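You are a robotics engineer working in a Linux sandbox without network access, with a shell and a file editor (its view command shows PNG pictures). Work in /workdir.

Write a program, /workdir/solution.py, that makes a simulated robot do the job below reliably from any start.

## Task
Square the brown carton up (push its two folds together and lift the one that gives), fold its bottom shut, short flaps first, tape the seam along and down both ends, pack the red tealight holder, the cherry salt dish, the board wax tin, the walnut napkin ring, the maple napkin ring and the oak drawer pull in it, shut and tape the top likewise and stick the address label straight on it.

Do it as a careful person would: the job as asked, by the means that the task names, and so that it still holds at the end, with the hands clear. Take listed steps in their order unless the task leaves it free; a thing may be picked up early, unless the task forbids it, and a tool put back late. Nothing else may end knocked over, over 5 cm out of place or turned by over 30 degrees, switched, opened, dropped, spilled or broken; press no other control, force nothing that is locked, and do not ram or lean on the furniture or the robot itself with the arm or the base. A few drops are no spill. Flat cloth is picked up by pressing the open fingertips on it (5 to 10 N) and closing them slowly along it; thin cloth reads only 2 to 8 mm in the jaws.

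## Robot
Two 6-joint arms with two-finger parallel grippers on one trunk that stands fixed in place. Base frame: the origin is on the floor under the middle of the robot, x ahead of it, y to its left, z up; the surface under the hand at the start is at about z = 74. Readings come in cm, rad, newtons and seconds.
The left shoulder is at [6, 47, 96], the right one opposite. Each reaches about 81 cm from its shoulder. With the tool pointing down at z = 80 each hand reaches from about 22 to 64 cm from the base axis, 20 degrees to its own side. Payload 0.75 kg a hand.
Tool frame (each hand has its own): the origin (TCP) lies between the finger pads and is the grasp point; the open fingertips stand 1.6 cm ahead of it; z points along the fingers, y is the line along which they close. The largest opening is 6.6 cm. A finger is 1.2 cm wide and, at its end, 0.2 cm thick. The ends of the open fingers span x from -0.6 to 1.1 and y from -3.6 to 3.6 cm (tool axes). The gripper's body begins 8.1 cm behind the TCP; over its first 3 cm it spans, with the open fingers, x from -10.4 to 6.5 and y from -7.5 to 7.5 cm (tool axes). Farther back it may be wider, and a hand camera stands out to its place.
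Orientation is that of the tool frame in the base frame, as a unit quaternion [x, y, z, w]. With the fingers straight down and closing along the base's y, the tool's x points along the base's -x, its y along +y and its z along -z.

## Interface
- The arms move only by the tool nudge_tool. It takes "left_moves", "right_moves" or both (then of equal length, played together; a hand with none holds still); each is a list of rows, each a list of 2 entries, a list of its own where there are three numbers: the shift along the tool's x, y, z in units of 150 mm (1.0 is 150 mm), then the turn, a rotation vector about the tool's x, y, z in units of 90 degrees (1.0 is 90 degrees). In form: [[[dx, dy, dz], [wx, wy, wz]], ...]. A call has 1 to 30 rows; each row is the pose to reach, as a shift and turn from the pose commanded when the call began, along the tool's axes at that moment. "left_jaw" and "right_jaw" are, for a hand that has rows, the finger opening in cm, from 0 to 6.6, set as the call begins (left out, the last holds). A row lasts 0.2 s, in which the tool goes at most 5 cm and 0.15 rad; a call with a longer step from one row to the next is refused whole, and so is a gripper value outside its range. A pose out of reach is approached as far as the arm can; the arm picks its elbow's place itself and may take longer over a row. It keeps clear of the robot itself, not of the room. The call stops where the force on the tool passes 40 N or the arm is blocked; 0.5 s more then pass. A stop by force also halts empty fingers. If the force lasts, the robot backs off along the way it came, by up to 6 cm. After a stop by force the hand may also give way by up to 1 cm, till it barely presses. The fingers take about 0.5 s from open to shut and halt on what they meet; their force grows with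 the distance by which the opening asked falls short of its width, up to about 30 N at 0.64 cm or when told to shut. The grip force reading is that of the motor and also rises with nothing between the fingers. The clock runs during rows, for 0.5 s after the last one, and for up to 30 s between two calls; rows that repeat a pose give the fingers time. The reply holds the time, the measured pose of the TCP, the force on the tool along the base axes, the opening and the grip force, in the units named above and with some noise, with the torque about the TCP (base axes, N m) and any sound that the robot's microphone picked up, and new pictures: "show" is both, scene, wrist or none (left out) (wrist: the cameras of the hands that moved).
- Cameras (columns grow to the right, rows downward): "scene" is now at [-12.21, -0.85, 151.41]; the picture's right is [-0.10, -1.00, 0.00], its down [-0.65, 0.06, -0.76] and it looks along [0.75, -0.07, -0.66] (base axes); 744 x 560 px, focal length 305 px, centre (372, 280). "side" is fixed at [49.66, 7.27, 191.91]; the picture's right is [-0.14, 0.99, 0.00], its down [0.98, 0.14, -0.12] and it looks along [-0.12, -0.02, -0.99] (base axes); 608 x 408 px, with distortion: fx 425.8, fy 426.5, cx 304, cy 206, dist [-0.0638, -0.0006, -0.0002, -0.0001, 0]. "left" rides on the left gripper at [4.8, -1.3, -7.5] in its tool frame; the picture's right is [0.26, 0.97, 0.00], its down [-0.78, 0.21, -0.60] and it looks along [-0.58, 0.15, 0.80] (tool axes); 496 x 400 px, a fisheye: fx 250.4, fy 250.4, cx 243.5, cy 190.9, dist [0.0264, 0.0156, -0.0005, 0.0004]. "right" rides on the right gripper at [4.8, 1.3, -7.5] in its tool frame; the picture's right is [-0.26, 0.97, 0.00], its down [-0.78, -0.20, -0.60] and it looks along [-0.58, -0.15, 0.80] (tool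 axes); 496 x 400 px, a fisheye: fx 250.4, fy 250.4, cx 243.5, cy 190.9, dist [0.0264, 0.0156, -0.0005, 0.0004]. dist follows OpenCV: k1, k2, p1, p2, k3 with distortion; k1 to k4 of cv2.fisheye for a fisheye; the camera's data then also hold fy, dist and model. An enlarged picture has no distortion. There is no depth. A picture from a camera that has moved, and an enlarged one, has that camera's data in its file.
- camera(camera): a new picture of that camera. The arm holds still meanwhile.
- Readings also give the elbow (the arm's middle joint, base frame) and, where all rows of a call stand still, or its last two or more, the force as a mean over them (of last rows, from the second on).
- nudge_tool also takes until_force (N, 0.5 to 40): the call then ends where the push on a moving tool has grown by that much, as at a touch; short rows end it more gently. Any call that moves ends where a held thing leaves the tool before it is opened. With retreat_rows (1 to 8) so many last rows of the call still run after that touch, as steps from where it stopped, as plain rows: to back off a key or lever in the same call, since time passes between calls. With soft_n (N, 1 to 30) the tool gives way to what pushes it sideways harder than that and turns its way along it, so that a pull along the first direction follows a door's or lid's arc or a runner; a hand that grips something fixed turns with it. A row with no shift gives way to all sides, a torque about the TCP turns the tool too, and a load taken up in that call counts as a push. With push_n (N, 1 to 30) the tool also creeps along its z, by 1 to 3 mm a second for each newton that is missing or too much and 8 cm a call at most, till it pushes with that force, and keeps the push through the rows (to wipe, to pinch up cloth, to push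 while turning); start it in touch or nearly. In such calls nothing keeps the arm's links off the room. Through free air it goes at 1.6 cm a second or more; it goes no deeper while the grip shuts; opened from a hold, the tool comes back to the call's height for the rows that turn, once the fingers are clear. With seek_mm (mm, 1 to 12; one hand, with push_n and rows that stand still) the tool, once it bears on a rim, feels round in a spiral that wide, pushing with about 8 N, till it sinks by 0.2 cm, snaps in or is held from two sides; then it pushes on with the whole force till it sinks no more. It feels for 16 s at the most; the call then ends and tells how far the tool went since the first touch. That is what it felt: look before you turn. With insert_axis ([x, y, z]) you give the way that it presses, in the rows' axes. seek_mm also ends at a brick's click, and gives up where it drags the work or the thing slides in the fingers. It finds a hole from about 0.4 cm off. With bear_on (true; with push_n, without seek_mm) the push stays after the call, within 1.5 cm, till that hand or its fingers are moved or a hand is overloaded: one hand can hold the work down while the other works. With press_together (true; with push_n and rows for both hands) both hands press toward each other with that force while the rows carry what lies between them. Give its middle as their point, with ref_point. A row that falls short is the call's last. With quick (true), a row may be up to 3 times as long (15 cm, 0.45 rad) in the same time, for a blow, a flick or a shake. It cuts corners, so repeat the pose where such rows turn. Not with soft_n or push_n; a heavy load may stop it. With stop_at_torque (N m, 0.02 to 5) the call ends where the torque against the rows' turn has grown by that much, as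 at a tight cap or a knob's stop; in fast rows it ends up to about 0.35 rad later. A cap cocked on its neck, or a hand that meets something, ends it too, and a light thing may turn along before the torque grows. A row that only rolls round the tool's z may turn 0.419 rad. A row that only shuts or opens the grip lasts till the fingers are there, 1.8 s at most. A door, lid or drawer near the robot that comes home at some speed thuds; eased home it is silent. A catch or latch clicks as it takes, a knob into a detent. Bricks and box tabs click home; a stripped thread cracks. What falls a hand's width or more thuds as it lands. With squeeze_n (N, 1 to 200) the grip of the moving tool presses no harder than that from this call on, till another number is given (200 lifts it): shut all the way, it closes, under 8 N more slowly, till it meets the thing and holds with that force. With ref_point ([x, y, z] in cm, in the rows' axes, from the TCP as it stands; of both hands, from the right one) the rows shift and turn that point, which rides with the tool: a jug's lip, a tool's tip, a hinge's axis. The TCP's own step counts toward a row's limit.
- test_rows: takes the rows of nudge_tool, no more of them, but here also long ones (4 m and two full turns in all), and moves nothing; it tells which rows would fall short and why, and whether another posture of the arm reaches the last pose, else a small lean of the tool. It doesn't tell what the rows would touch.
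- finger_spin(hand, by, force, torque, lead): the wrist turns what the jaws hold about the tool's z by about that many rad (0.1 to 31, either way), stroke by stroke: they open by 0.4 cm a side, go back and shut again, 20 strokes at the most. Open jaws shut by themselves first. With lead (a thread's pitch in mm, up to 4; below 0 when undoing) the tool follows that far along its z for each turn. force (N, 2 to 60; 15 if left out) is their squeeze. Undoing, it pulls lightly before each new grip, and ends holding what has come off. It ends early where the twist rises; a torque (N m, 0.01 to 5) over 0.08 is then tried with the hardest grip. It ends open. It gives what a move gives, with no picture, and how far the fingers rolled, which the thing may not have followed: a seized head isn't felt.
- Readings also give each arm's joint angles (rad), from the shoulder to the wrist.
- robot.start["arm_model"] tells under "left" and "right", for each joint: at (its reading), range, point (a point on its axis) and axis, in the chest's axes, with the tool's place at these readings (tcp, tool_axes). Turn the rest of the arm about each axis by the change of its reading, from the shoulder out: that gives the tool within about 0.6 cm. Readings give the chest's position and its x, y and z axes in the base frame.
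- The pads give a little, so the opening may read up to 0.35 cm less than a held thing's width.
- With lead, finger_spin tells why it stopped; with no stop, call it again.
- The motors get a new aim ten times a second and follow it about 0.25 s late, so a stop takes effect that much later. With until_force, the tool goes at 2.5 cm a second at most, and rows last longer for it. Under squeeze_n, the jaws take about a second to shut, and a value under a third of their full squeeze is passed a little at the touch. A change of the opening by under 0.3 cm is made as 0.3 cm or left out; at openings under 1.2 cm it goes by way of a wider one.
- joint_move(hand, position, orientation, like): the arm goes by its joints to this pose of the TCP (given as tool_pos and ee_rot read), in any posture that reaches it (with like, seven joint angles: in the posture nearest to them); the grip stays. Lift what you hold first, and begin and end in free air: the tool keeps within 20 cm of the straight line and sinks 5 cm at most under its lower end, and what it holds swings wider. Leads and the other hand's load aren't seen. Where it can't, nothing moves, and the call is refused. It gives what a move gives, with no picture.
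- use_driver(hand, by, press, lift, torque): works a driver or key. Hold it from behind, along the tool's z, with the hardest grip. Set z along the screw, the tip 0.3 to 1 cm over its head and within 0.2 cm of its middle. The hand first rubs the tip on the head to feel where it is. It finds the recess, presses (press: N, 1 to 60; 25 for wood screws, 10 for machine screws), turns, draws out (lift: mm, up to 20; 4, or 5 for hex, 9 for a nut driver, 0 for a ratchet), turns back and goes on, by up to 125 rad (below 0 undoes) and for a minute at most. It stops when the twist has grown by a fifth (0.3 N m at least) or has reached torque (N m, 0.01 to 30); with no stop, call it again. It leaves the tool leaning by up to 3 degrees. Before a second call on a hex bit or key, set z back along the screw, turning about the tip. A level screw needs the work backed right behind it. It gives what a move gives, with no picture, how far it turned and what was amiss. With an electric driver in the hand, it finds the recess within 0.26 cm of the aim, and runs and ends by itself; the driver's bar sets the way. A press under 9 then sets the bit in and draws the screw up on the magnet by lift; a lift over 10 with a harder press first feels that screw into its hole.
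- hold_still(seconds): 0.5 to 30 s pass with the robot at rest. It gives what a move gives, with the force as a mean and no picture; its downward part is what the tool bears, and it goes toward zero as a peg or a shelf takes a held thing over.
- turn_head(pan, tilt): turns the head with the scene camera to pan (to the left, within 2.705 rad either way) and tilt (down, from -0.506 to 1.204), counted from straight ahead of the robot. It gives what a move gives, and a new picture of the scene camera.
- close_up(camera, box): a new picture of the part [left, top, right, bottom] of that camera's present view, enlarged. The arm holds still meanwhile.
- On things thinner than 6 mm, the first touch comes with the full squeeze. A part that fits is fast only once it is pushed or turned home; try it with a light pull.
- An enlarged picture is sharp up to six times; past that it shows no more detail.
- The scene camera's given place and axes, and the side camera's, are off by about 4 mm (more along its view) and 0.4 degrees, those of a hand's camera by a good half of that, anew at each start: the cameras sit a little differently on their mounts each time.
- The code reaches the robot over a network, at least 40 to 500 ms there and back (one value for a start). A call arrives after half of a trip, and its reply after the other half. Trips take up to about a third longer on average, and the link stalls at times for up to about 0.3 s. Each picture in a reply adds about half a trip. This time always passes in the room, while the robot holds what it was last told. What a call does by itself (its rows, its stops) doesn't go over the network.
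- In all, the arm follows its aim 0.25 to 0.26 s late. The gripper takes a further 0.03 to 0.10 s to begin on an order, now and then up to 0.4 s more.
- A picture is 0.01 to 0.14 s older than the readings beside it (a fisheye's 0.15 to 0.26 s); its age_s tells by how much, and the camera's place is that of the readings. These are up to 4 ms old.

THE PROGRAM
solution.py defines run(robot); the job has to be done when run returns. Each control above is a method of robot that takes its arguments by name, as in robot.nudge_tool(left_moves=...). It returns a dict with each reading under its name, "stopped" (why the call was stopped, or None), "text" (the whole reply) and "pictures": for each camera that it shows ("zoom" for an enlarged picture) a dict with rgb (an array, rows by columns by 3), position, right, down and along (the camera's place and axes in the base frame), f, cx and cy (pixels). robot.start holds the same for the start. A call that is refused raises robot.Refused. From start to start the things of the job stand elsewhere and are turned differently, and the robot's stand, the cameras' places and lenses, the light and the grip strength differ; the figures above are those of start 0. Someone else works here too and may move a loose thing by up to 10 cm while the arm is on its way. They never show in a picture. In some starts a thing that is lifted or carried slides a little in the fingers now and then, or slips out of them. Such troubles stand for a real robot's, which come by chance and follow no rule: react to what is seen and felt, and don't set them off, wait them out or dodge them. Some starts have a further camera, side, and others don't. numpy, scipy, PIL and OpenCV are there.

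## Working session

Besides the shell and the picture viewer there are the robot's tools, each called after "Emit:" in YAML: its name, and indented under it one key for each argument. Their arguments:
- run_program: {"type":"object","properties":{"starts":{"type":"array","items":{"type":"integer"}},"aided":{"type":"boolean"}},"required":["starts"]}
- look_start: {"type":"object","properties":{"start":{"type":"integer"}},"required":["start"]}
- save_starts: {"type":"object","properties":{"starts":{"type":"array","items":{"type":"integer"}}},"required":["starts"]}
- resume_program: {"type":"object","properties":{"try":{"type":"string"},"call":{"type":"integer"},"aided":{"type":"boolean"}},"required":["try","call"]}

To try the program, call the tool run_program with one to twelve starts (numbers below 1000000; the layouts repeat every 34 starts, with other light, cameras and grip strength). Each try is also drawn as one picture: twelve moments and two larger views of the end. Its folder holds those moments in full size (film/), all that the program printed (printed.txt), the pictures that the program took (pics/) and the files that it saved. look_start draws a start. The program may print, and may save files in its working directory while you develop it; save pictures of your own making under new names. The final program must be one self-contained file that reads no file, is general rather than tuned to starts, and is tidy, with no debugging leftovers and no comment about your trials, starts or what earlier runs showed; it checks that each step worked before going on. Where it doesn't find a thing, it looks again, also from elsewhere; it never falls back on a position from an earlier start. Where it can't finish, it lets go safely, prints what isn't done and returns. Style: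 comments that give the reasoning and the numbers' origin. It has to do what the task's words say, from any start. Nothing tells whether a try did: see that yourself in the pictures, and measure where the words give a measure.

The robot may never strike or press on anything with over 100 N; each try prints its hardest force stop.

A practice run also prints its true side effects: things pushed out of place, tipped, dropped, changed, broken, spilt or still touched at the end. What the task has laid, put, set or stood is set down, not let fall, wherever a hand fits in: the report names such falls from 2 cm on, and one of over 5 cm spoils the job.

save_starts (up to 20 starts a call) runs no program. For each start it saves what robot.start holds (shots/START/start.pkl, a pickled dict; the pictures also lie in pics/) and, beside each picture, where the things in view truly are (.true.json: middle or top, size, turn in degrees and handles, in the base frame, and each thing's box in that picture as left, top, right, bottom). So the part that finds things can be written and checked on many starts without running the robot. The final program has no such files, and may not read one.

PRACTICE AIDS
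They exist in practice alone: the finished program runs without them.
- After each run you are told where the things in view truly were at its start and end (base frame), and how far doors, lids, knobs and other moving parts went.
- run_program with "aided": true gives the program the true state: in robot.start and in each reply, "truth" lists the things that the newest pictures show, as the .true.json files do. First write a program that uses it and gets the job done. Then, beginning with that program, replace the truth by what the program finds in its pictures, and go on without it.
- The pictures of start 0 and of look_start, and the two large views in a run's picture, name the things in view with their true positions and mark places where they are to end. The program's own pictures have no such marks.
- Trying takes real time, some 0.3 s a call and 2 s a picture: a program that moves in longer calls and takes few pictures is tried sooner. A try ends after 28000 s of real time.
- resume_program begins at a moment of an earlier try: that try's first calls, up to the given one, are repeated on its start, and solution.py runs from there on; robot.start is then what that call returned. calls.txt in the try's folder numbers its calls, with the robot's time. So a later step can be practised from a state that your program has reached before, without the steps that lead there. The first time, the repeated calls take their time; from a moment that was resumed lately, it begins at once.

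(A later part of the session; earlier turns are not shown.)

```bash
cd /workdir/dev/p; cat f_turn.py g_fold.py k_job.py; cat dev.py
```

```text
# ---------------------------------------------------------------------------------------------
# Turning the carton: first onto its top flaps, later over onto its taped bottom
# ---------------------------------------------------------------------------------------------

ON_FLAPS, UPRIGHT = HEIGHT / 2 + FLAP, HEIGHT / 2 + CARD / 2  # heights of the tube's middle


def flanks(middle, yaw, roll, tilt=0, gap=0, force=0, load=NONE):
    """Both hands level against the long walls. At roll 0 their fingers are side by side."""
    e = heading(yaw)
    n = left_of(e)
    return [tip_at(middle + side * n * (WIDTH / 2 + CARD + gap),
                   turn(e, side * tilt) @ turn(n, -roll) @ frame_zx(-side * n, -Z),
                   side * force * n + load) for side in (1, -1)]


class Turning(Step):
    SQUEEZE = 10  # lifts the carton by friction and doesn't dent it
    # Where the upright carton is held: so high and with the hands so tilted that they stay over the
    # deck and the neighbours, and still flat enough for the tips to grip. Sliding takes less grip.
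    HIGH_UP, TILT, SLIDING_TILT = 9.2, 12, 26

    def free_place(self, best_y, along=None, tilt=0, pull=0.15, drift=0):
        """Where the carton can stand: x, y, yaw. With along, the hands hold it that far from its middle.

        With the gun at an end wall, the right shoulder is close to stalling. It bears least, and
        the same at both ends, near x = 36 with the seam at about -30 degrees. The pull says how
        much that counts, and the drift by how much the carton will turn before it is taped.
        """
        bench = self.bench
        spots = np.array(list(itertools.product(np.arange(35.5, 42), np.arange(-7.0, 7), [0])))
        points = rectangle(-11.4, 11.4, -8.4, 8.4, 0.5).mean(axis=1)[::2]
        if along is not None:
            points = np.concatenate([points] + [
                swept(flanks(vec(along, 0, self.HIGH_UP), 0, 0, tilt, gap), 4.5) for gap in (0, 2)])
        best_yaw = -30 - 0.5 * (spots[:, 0] - 36) + 0.6 * spots[:, 1] - drift
        options = []
        for yaw in range(-38, -11, 2):
            room = np.minimum(bench.room(placed(points, 0, 0, yaw) + spots[:, None]),
                              spots[:, 0] - bench.front - 6)
            off = np.hypot(spots[:, 0] - 36, spots[:, 1] - best_y) + np.abs(yaw - best_yaw) / 2
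            options += [(m, r, x, y, yaw) for m, r, (x, y, _) in zip(np.minimum(room, 1.5) - pull * off, room, spots)]
        for _, room, x, y, yaw in sorted(options, reverse=True):
            beyond = flanks(vec(x, y, TABLE + self.HIGH_UP) + (along or 0) * heading(yaw), yaw, 0, tilt)
            if along is None or all(arm.postures(*pose[:2]) for arm, pose in zip(self.body.arms, beyond)):
                log('free place', x, y, yaw, f'room {room:.1f}')
                return [x, y, yaw]
        raise Trouble('there is no place for the carton')

    def stand_on_top_flaps(self):
        """The left hand takes the lying carton by its uppermost bottom flap and hangs it upright."""
        body, left, lying = self.body, self.left, self.carton
        # Folding its flaps will turn the light carton to the left by a few degrees.
        standing = Carton(self.free_place(-4, drift=3) + [lying.corner] + [0] * 8, ON_FLAPS)
        along = HEIGHT / 2 + 5.2  # from the wall's middle to the grip, 3 cm in from the flap's edge
        grip = lying.panels()[2].mean(axis=0) - along * lying.n
        hang = standing.panels()[2].mean(axis=0) + along * Z
        # The hand comes from the left, where its arm is, and tilted, to keep its rail off the deck.
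        flat = frame_zy(turn(Z, -30) @ lying.n, Z)
        R = turn(lying.e, -12) @ flat
        hung = (np.column_stack([standing.e, -Z, standing.n]) @
                np.column_stack([lying.e, lying.n, Z]).T @ flat)
        back = grip - 7 * R[:, 2]
        self.fly(left, (back + 14 * Z, R), left_jaw=5)
        body.go(left, [(back + 2 * Z, R), (back, R), (grip + 0.2 * Z, R)], step=2)
        body.jaws(left, 0, rows=5, squeeze_n=200)
        log_hand(self, 'gripped', left)
        if body.opening(left) < 0.15:
            body.jaws(left, 5)
            raise Trouble('the fingers missed the flap')
        left.load = [(-1.0 * Z, vec(0, 0, 9))]
        body.go(left, (grip + 14 * Z, R), step=1.5)
        body.go(left, [(hang + 7 * Z, hung), (hang + 2 * Z, hung)], step=2, twist=0.1)
        left.load = []
        body.go(left, (hang - 0.2 * Z, hung, 1.5 * Z), step=0.6)
        log_hand(self, 'down', left)
        body.jaws(left, 4)
        clear = hang - 6 * hung[:, 2]
        body.go(left, [(clear, hung), (clear + 3 * Z + 10 * standing.n, hung)], step=2)
        self.bench.retire(left)
        self.bench.carton = standing
        self.bench.see_carton(shape=[3])

    def quarter_turn(self, grip, yaw, extent, goal, goal_yaw, tilt):
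        """Takes the carton between both hands, rolls it toward the robot and sets it down.

        The extent is how far the carton reaches from the grip: back, ahead and down. It stays
        just clear of the table all the way.
        """
        back, ahead, down = extent
        self.hands([flanks(grip, yaw, -90, gap=gap) for gap in (2, 0)], step=1.2)
        self.hands([flanks(grip, yaw, -90, force=self.SQUEEZE)], hold=1)
        log_hand(self, 'squeezed', self.left, self.right)
        poses = []
        for share in np.linspace(0, 1, 10):
            roll = rad(90 * share)
            middle = level(grip + (goal - grip) * share) + (TABLE + 2 + back * np.sin(roll) + down * np.cos(roll)) * Z
            poses.append(flanks(middle, yaw + (goal_yaw - yaw) * share, 90 * share - 90,
                                tilt * share ** 2, force=self.SQUEEZE))
        self.hands(poses, step=1.5, twist=0.09)
        self.hands([flanks(goal - 0.2 * Z, goal_yaw, 0, tilt, force=self.SQUEEZE, load=Z)], step=0.6)
        log_hand(self, 'set down', self.left, self.right)
        self.hands([flanks(goal, goal_yaw, 0, tilt, gap) for gap in (0, 2)], step=1)

    def turn_over(self):
        """Two quarter turns, with a rest on the end wall between them: the wrists can't roll more."""
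        carton = self.carton
        height, along = self.HIGH_UP, -2.5  # on its end, the carton is held well over its neighbours
        x, y, yaw = self.free_place(0, along, self.TILT, pull=0.02)
        half = LENGTH / 2 + CARD
        grip = carton.top - 4 * Z - along * carton.e
        above = flanks(grip + 9 * Z, carton.yaw, -90, 0, 4)
        self.body.swing(self.right, (above[1][0] - 12 * carton.n + 4 * Z, above[1][1]), bend=-1)
        self.reach(above, left_jaw=4.5, right_jaw=4.5)
        rest_yaw = -15
        rest = vec(max(x - 3, self.bench.front + 6), (y + carton.centre[1]) / 2, TABLE + half - along)
        self.quarter_turn(grip, carton.yaw, (half - along, half + along, grip[2] - TABLE), rest, rest_yaw, 0)
        grip = rest + (height - 4) * heading(rest_yaw)
        self.hands([flanks(rest + 2.5 * Z, rest_yaw, 0, gap=2), flanks(grip + 2.5 * Z, rest_yaw, -90, gap=2)],
                   twist=0.14)
        goal = vec(x, y, TABLE + height) + along * heading(yaw)
        self.quarter_turn(grip, rest_yaw, (height, 0, half - along), goal, yaw, self.TILT)
        self.bench.carton = Carton([x, y, yaw, 180 - carton.corner] + [0] * 4 + [90] * 4, UPRIGHT)
        self.slide(self.free_place(0, 4, self.SLIDING_TILT))  # farther right, the left hand couldn't pack it
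        self.bench.see_carton(shape=[4, 5, 6, 7], reach=3)

    def slide(self, place):
        """With the hands beside the upright carton: takes it beyond its middle and moves it a little."""
        def holding(carton, up=0, **how):
            grip = level(carton.centre) + 4 * carton.e + (TABLE + self.HIGH_UP + up) * Z
            return flanks(grip, carton.yaw, 0, self.SLIDING_TILT, **how)

        here, there = self.carton, self.carton.changed([0, 1, 2], place)
        self.hands([holding(here, gap=2), holding(here)], step=1.2)
        self.hands([holding(here, force=self.SQUEEZE)], hold=1)
        self.hands([holding(there, force=self.SQUEEZE)], step=0.7, twist=0.03)
        self.hands([holding(there), holding(there, gap=2)], step=1)
        self.hands([holding(there, 18, gap=5)], step=2.5)
        self.bench.retire()
        self.bench.carton = there


# ---------------------------------------------------------------------------------------------
# Folding the flaps at the carton's upper end
# ---------------------------------------------------------------------------------------------

def on_flap(angle, radius, force=0):
    """A fingertip on the outer face of a flap: (inward, up) from the crease, and the flap's push."""
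    along = vec(np.sin(rad(angle)), np.cos(rad(angle)))
    out = vec(-along[1], along[0])
    return radius * along + CARD * out, force * out


def in_air(inward, up):
    return vec(inward, up), vec(0, 0)


class Folding(Step):
    """Opposite flaps are always pushed at once, since the carton is too light to stay put."""

    def at_short_flaps(self, spot, push, leans):
        """Left hand at the near flap, right hand at the far one, each leaning outward.

        They also lean to their own sides, from tips on the other side of the seam, so that their
        bodies pass between the long flaps.
        """
        carton, poses = self.carton, []
        for side, lean in zip((-1, 1), leans):
            out, aside = side * carton.e, side * carton.n
            point = (carton.top + (LENGTH / 2 + CARD / 2 - spot[0]) * out + 2.5 * aside
                     + (spot[1] - 0.6) * Z)
            poses.append(tip_at(point, frame_zx(leaning((-aside, 15), (out, lean)), -aside),
                                push[1] * Z - push[0] * out))
        return poses

    def at_long_flaps(self, spot, push, lean):
        """Each hand at the long flap on its side, leaning outward, with its block outside."""
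        carton, poses = self.carton, []
        for out, block_side in ((carton.n, carton.n), (-carton.n, 0.6 * carton.e - carton.n)):
            point = carton.top + (WIDTH / 2 + CARD / 2 - spot[0]) * out + (spot[1] - 0.2) * Z
            poses.append(tip_at(point, frame_zx(leaning((out, lean)), -block_side),
                                push[1] * Z - push[0] * out))
        return poses

    def aside(self, poses, by, up):
        return [(pose[0] + side * by * self.carton.n + up * Z, pose[1]) for pose, side in zip(poses, (1, -1))]

    def spread_long_flaps(self):
        """Bends the long flaps out and down, which makes room for the hand that packs."""
        self.reach(self.at_long_flaps(*in_air(-2, 16), 15), left_jaw=0, right_jaw=0)
        self.hands([self.at_long_flaps(*in_air(2.5, up), 12) for up in (10.5, 6.3)], step=2)
        self.hands([self.at_long_flaps(*in_air(*spot), 10)
                    for spot in ((-2, 6.3), (-5, 4.5), (-6.5, 2), (-6.5, 0.3))], step=1)
        self.body.wait(3)
        self.hands([self.at_long_flaps(*in_air(*spot), 12) for spot in ((-5, 4), (-3, 9), (-6, 15))], step=2)
        self.bench.retire()
        self.bench.carton = self.carton.changed([4, 6], -45)
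        self.bench.see_carton(shape=[4, 5, 6, 7])

    def fold_short_flaps(self):
        """A crease springs back by up to 60 degrees, so the flaps go well into the carton."""
        start = in_air(-2.8 + min(0, 6.3 * np.sin(rad(self.carton.flaps[SHORT].min()))), 6.3)
        poses = self.at_short_flaps(*start, (15, -8))
        self.reach(self.aside(poses, 16, 7), left_jaw=0, right_jaw=0)
        self.hands([self.aside(poses, 4, 2.5), poses], step=2.5)
        for angle, radius, force, leans in ((-3, 6.3, 0, (15, -8)), (10, 6.3, 8, (15, -3)),
                                            (35, 6.3, 7, (16, 5)), (65, 6.2, 7, (18, 12)),
                                            (90, 5.6, 7, (18, 14)), (115, 5, 6, (10, 9)),
                                            (138, 4.6, 6, (3, 3)), (149, 4.4, 7, (0, 0))):
            self.hands([self.at_short_flaps(*on_flap(angle, radius, force), leans)], step=1)
            log_flaps(self, f'short {angle}')
        self.body.wait(4)
        self.hands([self.at_short_flaps(*in_air(*spot), leans) for spot, leans in (
            ((3.5, -1), (5, 3)), ((3, 5), (10, 3)), ((3, 9.5), (15, -8)))], step=1.5)
        self.hands([self.aside([arm.aim for arm in self.body.arms], by, up) for by, up in ((5, 2.5), (13, 6))])
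        log_flaps(self, 'short free')

    def short_flaps_down(self):
        self.bench.carton = self.carton.changed([5, 7], 88)
        edges = self.bench.see_carton()
        for flap in SHORT:
            down, up = (max(self.carton.flap_fit(edges, flap, angle) for angle in angles)
                        for angles in (range(76, 125, 4), range(-20, 60, 4)))
            log(f'  flap {flap} down {down:.2f} up {up:.2f}')
            if up > down + 0.1:
                self.bench.carton = self.carton.changed(4 + flap, 0)
        return self.carton.flaps[SHORT].min() > 0

    def fold_long_flaps(self):
        first = min(self.carton.flaps[LONG].min(), 0)
        outside = on_flap(first, 6.5)[0] + vec(-3.2, 0)
        self.reach(self.at_long_flaps(*in_air(outside[0] - 1, 16), 32))
        self.hands([self.at_long_flaps(*in_air(*outside), 32)], step=2.5)

        def push(*stages, **options):
            self.hands([self.at_long_flaps(*on_flap(angle, 6.4, force), 32) for angle, force in stages],
                       step=1, **options)
            log_flaps(self, f'long {stages[-1]}')

        push((first, 0), (first + 12, 4), (max(first + 30, 0), 7))
        # At 25 degrees they meet the edges of short flaps that aren't quite level, and have to
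        # wedge them down. The hands stay 1 cm farther apart than aimed, or 3 if that hasn't worked.
        for force in (8, 13, 18, 23):
            push((35, force), hold=2)
            if (self.body.lag(self.left) - self.body.lag(self.right)) @ self.carton.n < 1.8:
                break
        else:
            push((first, 0))
            raise Trouble('the long flaps jam on the short ones')
        push((60, 8), (80, 8), (91, 10))
        self.body.wait(6)
        self.hands([self.at_long_flaps(*in_air(*spot), 30) for spot in ((4.5, 4), (2, 8), (-4, 13))], step=2)
        self.bench.carton = self.carton.changed([4, 6], 52)

    def hold_shut(self):
        """The open left hand comes down astride the seam before the long flaps have sprung back far."""
        carton, body = self.carton, self.body
        R = frame_zy(-Z + 0.15 * carton.e, carton.n)
        spot = carton.top - 4 * carton.e
        self.bench.retire(self.right)
        self.fly(self.left, tip_at(spot + 9 * Z, R), left_jaw=6.6)
        log_flaps(self, 'above')
        body.go(self.left, [tip_at(spot + 4.5 * Z, R), tip_at(spot + 0.5 * Z, R, 6 * Z), tip_at(spot, R, 15 * Z)],
                step=1)
        log_flaps(self, 'held'); log_hand(self, 'held', self.left)
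        self.bench.carton = carton.changed([3, 4, 5, 6, 7], 90)
        self.bench.see_carton()

    def shut(self):
        if self.carton.flaps[LONG].max() < 25:  # else an earlier attempt has got beyond this
            self.fold_short_flaps()
            if not self.short_flaps_down():
                raise Trouble('a short flap has stayed up')
        self.fold_long_flaps()
        self.hold_shut()


def steps(bench):
    turning, folding, taping = Turning(bench), Folding(bench), Taping(bench)

    def seal():
        folding.shut()
        taping.run()

    return [('square', Squaring(bench).run), ('stand', turning.stand_on_top_flaps), ('tape1', seal),
            ('over', turning.turn_over), ('spread', folding.spread_long_flaps),
            ('pack', Packing(bench).run), ('tape2', seal), ('home', taping.slide_home), ('label', Labelling(bench).run)]


# ================================ development only ================================
import pickle, glob, time, os
from PIL import Image
np.set_printoptions(precision=2, suppress=True, linewidth=200)
def log(*a):
    with open('log.txt', 'a') as f: print(*a, file=f)
class Dev:
    shots = [(12.6, -0.8), (-4, 1.35), (-12.6, -5.5), (-12.6, -1.8)]; n = 0; seen = {}; truth = {}; body = None
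_call = Body.call
def call(self, control, **k):
    Dev.body = self
    r = _call(self, control, **k); Dev.n += 1
    if r.get('truth'): Dev.truth = {t['name']: t for t in r['truth']}; Dev.seen.update(Dev.truth)
    if r.get('stopped'): log(f'  [{Dev.n}] stopped:', r['stopped'][:160])
    for l in r['text'].splitlines():
        if 'out of reach' in l: log(f'  [{Dev.n}]', l[:200])
    if r.get('pictures'):
        with open('pics.pkl', 'ab') as f:
            pickle.dump(dict(n=Dev.n, reading={k: v for k, v in self.reading.items() if k not in ('pictures', 'text', 'truth', 'arm_model')}, truth=dict(Dev.seen), now=list(Dev.truth)), f)
    return r
Body.call = call
def st(tag='', hands='lr', tr=None):
    b = Dev.body; f = lambda v: ','.join(f'{x:.1f}' for x in v); o = f'[{Dev.n}] {tag}'
    for arm in b.arms:
        if arm.name[0] in hands: o += f' | {arm.name[0]} tip={f(b.tip(arm))} e={f(b.lag(arm))} F={",".join("%.0f" % x for x in b.reading[arm.name + "_force"])} w={b.opening(arm)}'
    log(o + (' | ' + trs(tr) if tr else ''))
def trs(keys='all'):
    o = []
    for n, t in Dev.truth.items():
        if n == 'brown carton': o.insert(0, f'C {t["centre"]} yaw {t["yaw"]:.0f} tilt {t["tilt"]}')
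        elif 'now' in t: o.append(''.join(w[0] for w in n[13:].replace(" flap", "").replace("bottom", "B").replace("top", "T").split()) + f'={t["now"]:.0f}')
    return ' '.join(sorted(x for x in o if keys == 'all' or x[0] == 'C' or x[:2] in keys.split()))
def save(job, tag):
    st0 = job.body.start; job.body.start = {k: v for k, v in st0.items() if k != 'arm_model'}
    rb = job.body.robot; rd = job.body.reading; job.body.robot = None; job.body.reading = {k: v for k, v in rd.items() if k not in ('pictures', 'arm_model')}
    def flat(o, memo={}): return o
    import copyreg, io
    class P(pickle.Pickler):
        def reducer_override(s, o):
            if type(o).__name__ in CLASSES and not isinstance(o, type): return (eval, (f"__import__('types').SimpleNamespace(cls_='{type(o).__name__}')",), o.__dict__)
            return NotImplemented
    with open(f'ck_{tag}.pkl', 'wb') as f: P(f).dump((job, Dev.n, Dev.seen))
    job.body.robot = rb; job.body.reading = rd; log(f'== {tag} at call {Dev.n}')
CLASSES = ('Body', 'Arm', 'Bench', 'Carton', 'Thing', 'FingerShot', 'View')
def revive(o, memo):
    if id(o) in memo: return memo[id(o)]
    if hasattr(o, 'cls_'):
        n = memo[id(o)] = object.__new__(globals()[o.cls_]); n.__dict__.update({k: revive(v, memo) for k, v in o.__dict__.items() if k != 'cls_'}); return n
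    if type(o) in (list, tuple): return type(o)(revive(v, memo) for v in o)
    if type(o) is dict: return {k: revive(v, memo) for k, v in o.items()}
    return o
def restore(robot, run, tag):
    """run: glob of run folders; the checkpoint whose truth is nearest to robot.start's is taken"""
    now = {t['name']: t for t in robot.start.get('truth') or []}; best = []
    for f in sorted(glob.glob(f'/workdir/runs/{run}*/ck_{tag}.pkl')):
        raw, n, seen = pickle.load(open(f, 'rb')); rd = raw.body.reading
        d = sum(np.abs(np.subtract(t['centre'], seen[k]['centre'])).sum() for k, t in now.items() if k in seen and 'centre' in t)
        d += sum(np.abs(np.subtract(rd[k], robot.start[k])).sum() for k in ('left_tool_pos', 'right_tool_pos') if k in robot.start)
        best.append((round(d, 1), -len(best), f, raw, n, seen))
    d, _, f, raw, Dev.n, Dev.seen = min(best, key=lambda b: b[:2]); log('restored', f, d)
    Dev.start = int(f.split('start')[-1].split('/')[0].split('_')[0])
    job = revive(raw, {}); job.body.robot = robot; Dev.body = job.body
    return job
_plan = Body.plan
def plan(self, ways, *a):
    rows = _plan(self, ways, *a); Dev.rows = [{arm.name: r[arm] for arm in r} for r in rows]; return rows
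Body.plan = plan
_move = Body.move
def move(self, *a, **k):
    try: _move(self, *a, **k)
    finally:
        with open('moves.pkl', 'ab') as f:
            pickle.dump(dict(n=Dev.n, rows=getattr(Dev, 'rows', None), hold=k.get('hold', 0), tag=getattr(Dev, 'tag', ''), zero={a.name: a.errors for a in self.arms}, load={a.name: a.load for a in self.arms},
                             reading={k: v for k, v in self.reading.items() if k not in ('pictures', 'text', 'truth', 'arm_model')}), f)
Body.move = move
def ctruth():
    t = Dev.seen['brown carton']; return vec(*t['centre'][:2], t['yaw'])
def log_seen(c):
    t = Dev.seen.get('brown carton', {}); log(f'  [{Dev.n}] seen', c.state[:4].round(1), c.state[4:8].round(), f'fit {c.fit:.2f}', trs())
def log_fold(job, tag):
    l, r = job.corners(); t = Dev.seen['brown carton']
    log(f'  [{Dev.n}] {tag}: h {l[2]-74:.2f},{r[2]-74:.2f} span {np.linalg.norm(r-l):.2f}', f"lw {Dev.seen['brown carton left wall']['now']:.0f}/{t['tilt']:.0f} yaw {t['yaw']:.0f}")

def cpose():
    """true carton: tube middle, e, n (standing only)"""
    c = Dev.seen['brown carton']; a = rad(c['yaw']); u = vec(np.cos(a), np.sin(a), 0); e = u if u[0] > 0 else -u
    b = Dev.truth.get('brown carton back wall')
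    if b is not None and 'brown carton' in Dev.truth: m = (vec(*c['centre']) + vec(*b['centre'])) / 2
    else: m = vec(*c['centre']) + 8.17 * left_of(u) * (1 if c['centre'][2] > 83 else -1)
    return m, e, left_of(e)
def cstr():
    m, e, n = cpose(); return f'C {m[0]:.1f},{m[1]:.1f},{m[2]-74:.1f} y{azimuth(e):.0f} t{Dev.seen["brown carton"]["tilt"]:.0f} w{Dev.seen["brown carton left wall"]["now"]:.0f}'
def fstr(end=None):
    if end is None: end = 'bottom' if Dev.seen['brown carton']['centre'][2] > 83 else 'top'
    return end[0] + ' ' + ' '.join(f'{w[0]}{Dev.truth.get(f"brown carton {w} {end} flap", {}).get("now", np.nan):.0f}' for w in ('left', 'right', 'front', 'back'))
def f1(v): return ','.join(f'{x:.1f}' for x in v)
def log_hand(step, tag, *arms):
    b = step.body
    log(f'  [{Dev.n}] {tag}:', *[f'{a.name[0]} lag {f1(b.lag(a))} w {b.opening(a)} |' for a in arms], cstr())
def log_flaps(step, tag):
    b = step.body; log(f'  [{Dev.n}] {tag}:', fstr(), '| lag', *[f1(b.lag(a)) for a in b.arms], cstr())
def log_gun(step, tag):
    b = step.body; g = Dev.seen['red tape gun']; C = vec(*g['centre']); H = vec(*g['handles'][0]); u = unit(C - H)
    p, R = b.pose(b.right); w = unit(np.cross(u, R[:, 1])); a = turn(w, 10.25) @ u; r = C + 14 * a + 5.1 * np.cross(w, a)
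    m, e, n = cpose(); top = m + 5.2 * Z; d = r - top; v = p + R @ b.right.push_at - top
    log(f'  [{Dev.n}] {tag}: roller {d@e:.1f},{d@n:.1f},{d[2]:.1f} rigid {v@e:.1f},{v@n:.1f},{v[2]:.1f} p{deg(np.arctan2(-a[2], a@e)):.0f} lean {deg(np.arcsin(a@n)):.0f} lag {f1(b.lag(b.right))} w {b.opening(b.right)}', ','.join(b.heard), fstr()[-7:], cstr()[:-7])
def log_goods(step):
    m, e, n = cpose()
    log('    ', *[f"{k.split()[-2][:4]}({d@e:.1f},{d@n:.1f},{t['foot_top_z'][0]-74:.1f})t{t['tilt']:.0f}" for w in step.bench.goods for k in [w.name] if k in Dev.seen for t in [Dev.seen[k]] for d in [vec(*t['centre']) - m] if np.linalg.norm(d) < 13], cstr())
def log_label(step, tag):
    t = Dev.seen['address label']; m, e, n = cpose(); d = vec(*t['centre']) - m - 5.2 * Z; b = step.body
    log(f'  [{Dev.n}] {tag}: label {d@e:.1f},{d@n:.1f},{d[2]:.1f} yaw {wrap(t["yaw"]-azimuth(e)-90,180):.0f} tilt {t["tilt"]} lag {f1(b.lag(b.right))} w {b.opening(b.right)}', cstr())
def log_seen(c):
    log(f'  [{Dev.n}] seen', f1(c.state[:4]), c.state[4:8].round().astype(int), f'fit {c.fit:.2f} |', cstr(), fstr())
def drive(robot, first=None, last=None, run='*', tries=3):
    """runs the steps from `first` (restored from the checkpoint before it) to `last`"""
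    import traceback
    try:
        if first is None:
            bench = Bench(Body(robot)); Dev.body = bench.body
            bench.anchor(); bench.face_table(); bench.calibrate(); bench.survey()
            d = dict(front=float(bench.front), back=float(bench.back), **{t.name: [round(float(v), 2) for v in t.place] for t in [bench.gun, bench.board, bench.label] + bench.goods})
            open('places.txt', 'w').write(repr(d)); save(bench, 'seen'); todo = steps(bench)
        else:
            names = ['seen'] + [n for n, _ in steps(Bench(Body.__new__(Body).blank()))]
            i = names.index(first); bench = restore(robot, run, names[i - 1]); todo = steps(bench)[i - 1:]
        if last == 'seen': return bench
        for name, f in todo:
            Dev.tag = name
            for attempt in range(tries):
                try:
                    if attempt: bench.regain()
                    f(); break
                except Trouble as t:
                    log('RETRY', f'[{Dev.n}]', t, [f.name for f in traceback.extract_tb(t.__traceback__)][1:6]); st('x'); log(cstr(), fstr())
                    if attempt == tries - 1: raise
            save(bench, name)
            if name == last: break
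        return bench
    except Trouble as t:
        log('TROUBLE', f'[{Dev.n}]', t, [f.name for f in traceback.extract_tb(t.__traceback__)][1:5]); st('x'); log(cstr(), fstr())
    except Exception: log(traceback.format_exc())
def blank(self): self.arms = (None, None); return self
Body.blank = blank

def log_shot(step, tag, arm, points, margin):
    log_view(step, tag, step.bench.view(points, margin) if arm is None else step.bench.hand_view(arm, points, margin))
def log_view(step, tag, v):
    with open('views.pkl', 'ab') as f:
        pickle.dump(dict(n=Dev.n, tag=tag, step=Dev.tag, rgb=v.rgb.astype(np.uint8), position=v.position, right=v.axes[0], down=v.axes[1], along=v.axes[2], f=v.f, cx=v.centre[0], cy=v.centre[1], truth=dict(Dev.seen),
                         carton=(step.carton.state, step.carton.height), places={t.name: t.place for t in step.bench.goods + [step.bench.gun, step.bench.label]}, poses=[step.body.pose(a) for a in step.body.arms]), f)
def log_side(step, tag):
    b = step.body; p, R = b.pose(b.right); pt = p + R @ b.right.push_at
    if 'side' in b.start['pictures']:
        w = View(b.start['pictures']['side']); log_view(step, 'side ' + tag, View(step.bench.close_up('side', w.size, w.project(pt[None]), 10 * w.scale(pt))))
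    log_shot(step, 'scene ' + tag, None, pt + 3 * Z, 10)
def _safe(f):
    def g(*a, **k):
        try: return f(*a, **k)
        except Exception as x: log('  logfail', f.__name__, repr(x)); return ''
    return g
for _n in [n for n in globals() if n.startswith('log_') or n in ('cstr', 'fstr', 'st')]: globals()[_n] = _safe(globals()[_n])
```

```bash
cd /workdir/dev/p; cat h_tape.py
```

```text
# ---------------------------------------------------------------------------------------------
# Taping
# ---------------------------------------------------------------------------------------------

def gun_axes(pitch, e):
    """The gun's own x, y and z when it stands over a line along e, its head down by the pitch."""
    x = e * np.cos(rad(pitch)) - Z * np.sin(rad(pitch))
    y = e * np.sin(rad(pitch)) + Z * np.cos(rad(pitch))
    return np.column_stack([x, y, np.cross(x, y)])


class Taping(Step):
    # In the gun's frame (see make_gun): the roller's middle, the grip close behind the head, where
    # the weight twists it least, and the middle of the gun's 0.42 kg.
    ROLLER, GRIP, WEIGHT = vec(10.6, -6, 2.9), vec(-9.1, -2.6, 2.3), vec(-1.9, -1, 2.4)
    # Tool axes in the gun's frame. Slanted toward the head, the fingers let the wrist follow all
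    # pitches. Upright, they keep the hand off the deck wherever the gun lies.
    HELD, SLIDING = frame_zy(leaning((-X, 30)), -Y), DOWN
    GIVE = 0.095  # N m that the pads take for each degree that the gun twists between them
    HULL = np.concatenate([lathed((5.3, 0.5), (5.3, 5.3)), lathed((1.22, 0.3), (1.22, 5.4)) + level(ROLLER),
                           block((-7, -5.4, 0), (0.6, 2, 0)), block((10, -6.6, 0), (10.9, -5.4, 0))])
    # What the scene camera sees of the standing gun: the roll, the roller and the tape between them.
    MARKS = np.concatenate([circle(5.3 * Z, 5.4, -140, 140, 24), circle(5.3 * Z, 3.75, count=24),
                            circle(0.5 * Z, 5.4, -130, -50, 8), circle(vec(10.6, -6, 5.4), 1.22, count=12),
                            line((4.8, 2.5, 5.3), (9.5, -6.6, 5.3), 1)[3:],
                            line((11.6, -6.7, 0.5), (11.6, -6.7, 5.3), 1)])

    def __init__(self, bench):
        super().__init__(bench)
        self.held = self.HELD  # the tool's axes in the frame of an upright gun
        self.aside = 0.0  # by how much the roller is aimed left of the seam, to end up on it
        self.home = None  # where the gun lay when the hand first took it

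    def holding(self, roller, axes, force=NONE):
        """The hand's pose for a place of the roller, the gun's axes and a push on the roller.

        Pushed, the gun turns between the pads about the fingers' length, so the hand turns back
        by as much; else the roller would bear on one end only.
        """
        R = axes @ self.held
        lever = R @ self.right.push_at
        twist = np.cross(lever, force) @ axes[:, 2] / 100 / self.GIVE
        return roller - lever, turn(R[:, 2], -twist / (R[:, 2] @ axes[:, 2])) @ R, force

    def at_handle(self, place, held):
        return placed(self.GRIP, *place), about_z(rad(place[2])) @ held

    def way_up(self, place):
        """Lifted flat, the gun would swing in the jaws; so its head stays down till it stands."""
        lying, roller = about_z(rad(place[2])), level(placed(self.ROLLER, *place))
        swing = spin_of(gun_axes(65, lying[:, 0]) @ lying.T)
        way = [self.at_handle(place, self.HELD)]
        for share in np.linspace(0.1, 1, 10):
            axes = spin(swing * share) @ lying
            height = np.interp(share, [0, 0.2, 0.5, 1], [0, 0.6, 0.8, 8]) - ((self.HULL - self.ROLLER) @ axes[2]).min()
            way.append((roller + (TABLE + height) * Z + axes @ (self.GRIP - self.ROLLER), axes @ self.HELD))
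        return way

    def lifting_place(self):
        """The nearest place at which the hand clears the deck and the wrist can stand the gun up."""
        bench, gun = self.bench, self.bench.gun

        def room(place):
            points = gun.points(place)[::4]
            return min(bench.room(points, without=[gun]), self.carton.distance(points).min())

        changes = sorted(itertools.product(range(-12, 13), range(-8, 13, 2), range(-24, 25, 8)),
                         key=lambda change: np.hypot(*change[:2]) + abs(change[2]) / 5)
        tight = min(room(gun.place) - 0.2, 1)
        for change in np.array(changes):
            way = self.way_up(gun.place + change)
            way = [raised(way[0], by) for by in (14, 10, 6, 3)] + way
            spare = change.any()  # for the error of the slide
            # With the standing gun over 62 cm from its axis, the shoulder stalls.
            if (np.linalg.norm(level(gun.at(self.ROLLER, gun.place + change) - self.right.shoulder)) < 62 - spare and
                    self.right.ease(*way) > 4 + 2 * spare and
                    bench.room(swept(way, 5), without=[gun]) > 0.6 * spare and
                    all(room(gun.place + change * share) > tight for share in (0.33, 0.67, 1))):
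                log('  gun', gun.place.round(1), change)
                return gun.place + change
        raise Trouble('there is no room to stand the tape gun up')

    def grip_gun(self, held):
        body, right, gun = self.body, self.right, self.bench.gun
        seen = None
        while seen is None or np.abs(gun.place - seen)[:2].max() > 1.5:
            seen = gun.place
            self.fly(right, raised(self.at_handle(seen, held), 14), right_jaw=5)
            self.bench.spot(gun)
        pose = self.at_handle(gun.place, held)
        self.fly(right, raised(pose, 14), right_jaw=5)
        body.go(right, [raised(pose, 8), raised(pose, 4.5), pose], step=1.5)
        body.jaws(right, 0, rows=6, squeeze_n=200)
        log_hand(self, 'gun gripped', right)
        if not self.holds_gun():
            self.let_gun_go()
            raise Trouble("the fingers missed the gun's handle")
        if self.home is None:
            self.home = gun.place

    def holds_gun(self):
        return 1.5 < self.body.opening(self.right) < 3.2  # the handle is 2.2 cm wide in the pads

    def let_gun_go(self):
        self.right.load, self.right.push_at = [], TIP
        self.body.jaws(self.right, 5)
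        self.rise(14, self.right)

    def slide_gun(self, goal, slack=0.5):
        """Slides the gun over the table to a place, unless it lies within slack cm of it."""
        gun = self.bench.gun
        if np.abs(gun.points(goal) - gun.points()).max() < slack:
            return
        self.grip_gun(self.SLIDING)
        change = np.r_[(goal - gun.place)[:2], wrap(goal[2] - gun.place[2])]
        try:
            way = [self.at_handle(gun.place + change * share, self.SLIDING) for share in np.linspace(0, 1, 6)]
            rubbing = -2 * unit(way[-1][0] - way[0][0])
            self.body.go(self.right, [pose + (rubbing,) for pose in way[1:]] + way[-1:], step=0.8, twist=0.04)
            gun.place = goal
        finally:
            self.let_gun_go()
        log_hand(self, f'gun slid {goal.round(1)} {Dev.seen["red tape gun"]["centre"]}', self.right)

    def take_gun(self):
        self.grip_gun(self.HELD)
        self.held, self.aside = self.HELD, 0.0
        self.right.load = [(-0.42 * 9.81 * Z, self.HELD.T @ (self.WEIGHT - self.GRIP))]
        self.right.push_at = self.HELD.T @ (self.ROLLER - self.GRIP)
        self.body.go(self.right, self.way_up(self.bench.gun.place), step=1.5, twist=0.07)
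        log_gun(self, 'stands')

    def lay_gun_down(self):
        """From wherever it is: off the carton, over to its place and down the way it came."""
        body, right, gun = self.body, self.right, self.bench.gun
        way = self.way_up(gun.place)
        p, R = right.aim[:2]
        roller = p + R @ right.push_at
        if self.carton.distance(roller) < 8:  # toward the shoulder too, in case that has stalled
            body.shift(right, (self.carton.top[2] + 7 - roller[2]) * Z - 8 * self.carton.n, step=1.5)
            self.away()
        if roller[2] > TABLE + 6:
            body.go(right, raised(way[-1], 6), step=2, twist=0.07)
        else:
            way = way[:1 + np.argmin([np.linalg.norm(pose[0] - p) for pose in way])]
        body.go(right, way[::-1], step=1.5, twist=0.07)

    def return_gun(self):
        right = self.right
        if not right.load:
            return
        for _ in range(3):
            if not self.holds_gun():
                self.bench.gun.place[:2] = right.aim[0][:2]
                self.let_gun_go()
                raise Trouble('the tape gun has slipped out of the fingers')
            with suppress(Halted):
                self.lay_gun_down()
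                break
        else:
            with suppress(Halted):  # it is never let go in the air
                self.body.shift(right, (TABLE - right.aim[0][2]) * Z, step=1, until_force=12)
        self.let_gun_go()

    def measure_gun(self):
        """The gun's weight tilts it in the jaws, by up to 12 degrees or 4 cm at the roller."""
        p, R = self.body.pose(self.right)
        axes = R @ self.HELD.T

        def strokes(slip):  # a rotation vector in degrees, and a shift along the handle
            return p + slip[3] * axes[:, 0] + (self.MARKS - self.GRIP) @ (axes @ spin(rad(slip[:3]))).T

        def merit(slip, blur=4):  # flat pads leave it little room to turn about its other axes
            return edges.agreement(strokes(slip), blur).mean() - (0.005, 0, 0.01, 0.02) @ slip ** 2

        edges = self.bench.edges(strokes(np.zeros(4)), 5)
        slip = max((vec(0, tilt, twist, 0) for tilt in range(-8, 17) for twist in (-2, 0, 2)), key=merit)
        for blur, share in ((4, 1), (1, 0.3)):
            slip, fit = climb(lambda trial: merit(trial, blur), slip, share * vec(1, 1, 1, 0.3), 3)
        log('  gun in hand', slip.round(1), f'{fit:.2f}')
        if fit < 0.3:
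            raise Trouble("the tape gun doesn't sit right in the fingers")
        tilt = rad(slip[1]) * Y
        self.right.push_at = self.HELD.T @ (spin(tilt) @ (self.ROLLER - self.GRIP) + slip[3] * X)
        # Set quite upright, it would swing back by two thirds of the tilt at the first push.
        self.held = spin(tilt / 3).T @ self.HELD

    def roll(self, *spots, step=0.7, twist=0.05):
        """Takes the roller through spots: along the seam, up from the top, pitch, push along, push up.

        Tape sticks to the seam only within about 1.5 cm of it, so each call corrects the next.
        """
        carton = self.carton
        self.body.heard = []
        # A push on an end wall shifts the roller to the right, by about 0.12 cm for each N.
        self.body.go(self.right, [
            self.holding(carton.top + along * carton.e + up * Z + (self.aside + 0.12 * abs(push)) * carton.n,
                         gun_axes(pitch, carton.e), push * carton.e + push_up * Z)
            for along, up, pitch, push, push_up in spots], step=step, twist=twist)
        off = (self.body.pose(self.right)[0] - self.right.aim[0]) @ carton.n + self.aside
        p, R = self.body.pose(self.right)
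        off += (R - self.right.aim[1]) @ self.right.push_at @ carton.n
        self.aside = np.clip(self.aside - 0.6 * off, -1.2, 1.2)
        log_gun(self, str(spots[-1]))
        if spots[-1][:2] in Dev.shots: log_side(self, str(spots[-1]))

    def hold_aside(self):
        """The left hand leaves the seam to the gun and presses near the long wall instead."""
        carton, body = self.carton, self.body
        p, R, _ = self.left.aim
        body.go(self.left, [(p + 1.5 * Z, R), (p + 5 * Z - carton.e + 2 * carton.n, R),
                            (p + 6 * Z + 10 * carton.n, R)], step=2)
        R = frame_zx(leaning((carton.n, 38)), -carton.n)
        spot = carton.top + 6.5 * carton.n
        self.fly(self.left, tip_at(spot + 5 * Z + 2.5 * carton.n, R), left_jaw=0)
        body.go(self.left, [tip_at(spot + 1.5 * Z, R), tip_at(spot + 0.2 * Z, R, 18 * Z)], step=1)

    def lay_strip(self):
        """Up the far wall, along the seam and down the near wall, with the roller lifted at the edges."""
        carton, body = self.carton, self.body
        wall, top = LENGTH / 2 + CARD + 1.25, 1.35  # the roller's middle when it touches them
        body.go(self.right, [self.holding(carton.top + along * carton.e + aside * carton.n + 4 * Z,
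                                          gun_axes(pitch, carton.e))
                             for along, aside, pitch in ((16, -16, 75), (17, -4, 87))], step=2.5, twist=0.06)
        self.measure_gun()
        self.roll((17, 3, 88, 0, 0), (wall + 1.5, -5, 94, 0, 0), step=2)
        self.roll((wall, -5, 105, 0, 0))
        self.roll((wall, -5, 105, 5.5, 0))
        self.roll((wall, -3, 105, 5.5, 0))
        self.roll((wall, -0.8, 105, 5.5, 0))
        self.roll((wall, -0.8, 102, 0, 0), (wall + 0.5, 0.8, 98, 0, 0), (wall - 0.5, 2.6, 95, 0, 0), (8.3, 2.6, 90, 0, 0))
        self.roll((8.3, top, 90, 0, 8))
        self.roll((6.5, top, 88, 0, 8))
        self.hold_aside()
        self.roll((1.5, top, 83, 0, 8))
        self.roll((-4, top, 77, 0, 8))
        self.roll((-9.4, top, 72, 0, 8))
        self.roll((-9.4, top, 72, 0, 0), (-9.7, 2.6, 70, 0, 0), (-14, 2.3, 58, 0, 0))
        self.roll((-14, -1.8, 48, 0, 0), (-wall, -1.8, 48, 0, 0))
        self.roll((-wall, -1.8, 48, -5.5, 0))
        self.roll((-wall, -5.5, 48, -5.5, 0), step=0.4)
        # Drawn 10 cm away from where it last stuck, the tape parts at the blade.
        self.roll((-wall, -5.4, 48, 0, 0), (-wall - 2, -4, 55, 0, 0))
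        self.roll((-16, 0, 65, 0, 0), (-16, 7, 75, 0, 0), step=2, twist=0.08)
        self.away()

    def away(self):
        carton = self.carton
        self.body.go(self.right, self.holding(carton.top - 12 * carton.e - 20 * carton.n + 8 * Z,
                                              gun_axes(70, carton.e)), step=2)
        log_gun(self, 'away')

    def redness(self, view, points):
        """How much redder the band at each of some points is than the card on both sides of it."""
        def band(first, last):
            across = points[:, None] + np.linspace(first, last, 7)[:, None] * self.carton.n
            return sample(view.tints(), view.project(across))[..., 0].mean(axis=1)

        return band(-1.5, 1.5) - np.maximum(band(3.3, 4.5), band(-4.5, -3.3))

    def inspect(self):
        """Looks for the tape on the seam and on both ends; only a hand's camera sees the far one."""
        self.bench.retire(self.right)
        scene = self.bench.see_carton().view
        carton = self.carton
        e, n = carton.e, carton.n
        end, down = (LENGTH / 2 + CARD) * e, vec(1.3, 3.2, 5)[:, None] * Z
        pose = carton.top + end + 5.6 * e - 3 * n + 3 * Z, frame_zx(0.4 * n - 0.9 * Z, e)
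        beside = pose[0] - 10 * n + 4 * Z, pose[1]
        self.fly(self.right, beside, right_jaw=6.6)
        self.body.go(self.right, pose, hold=1)
        behind = self.bench.hand_view(self.right, carton.top + end - 3 * Z, 6)
        self.body.go(self.right, beside)
        self.bench.retire(self.right)
        # The tape is redder than card by 0.13 or more on the shaded walls, by 0.05 or more on top.
        parts = {'the far end': self.redness(behind, carton.top + end - down) - 0.07,
                 'the seam': self.redness(scene, carton.top + np.linspace(-10.4, 10.4, 12)[:, None] * e) - 0.025,
                 'the near end': self.redness(scene, carton.top - end - down) - 0.07}
        log('  tape', *[(100 * v).round().astype(int) for v in parts.values()])
        log_view(self, 'far leg', behind); log_view(self, 'taped', scene)
        parts['the far end'] = parts['the far end'][:2]; parts['the near end'] = parts['the near end'][:2]
        bare = [part for part, spare in parts.items() if spare.min() < 0]
        if bare:
            raise Trouble('tape is missing on ' + ' and '.join(bare))

    def run(self):
        """Tapes the flaps that the left hand holds shut."""
        self.bench.spot(self.bench.gun)
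        try:
            self.slide_gun(self.lifting_place())
            self.take_gun()
            self.lay_strip()
            self.rise(3, self.left)
            self.body.shift(self.left, 11 * Z + 6 * self.carton.n)
            self.bench.retire(self.left)
        finally:
            self.return_gun()
        self.inspect()

    def slide_home(self):
        self.bench.spot(self.bench.gun)
        self.slide_gun(self.home, 2)
        self.bench.retire(self.right)
```

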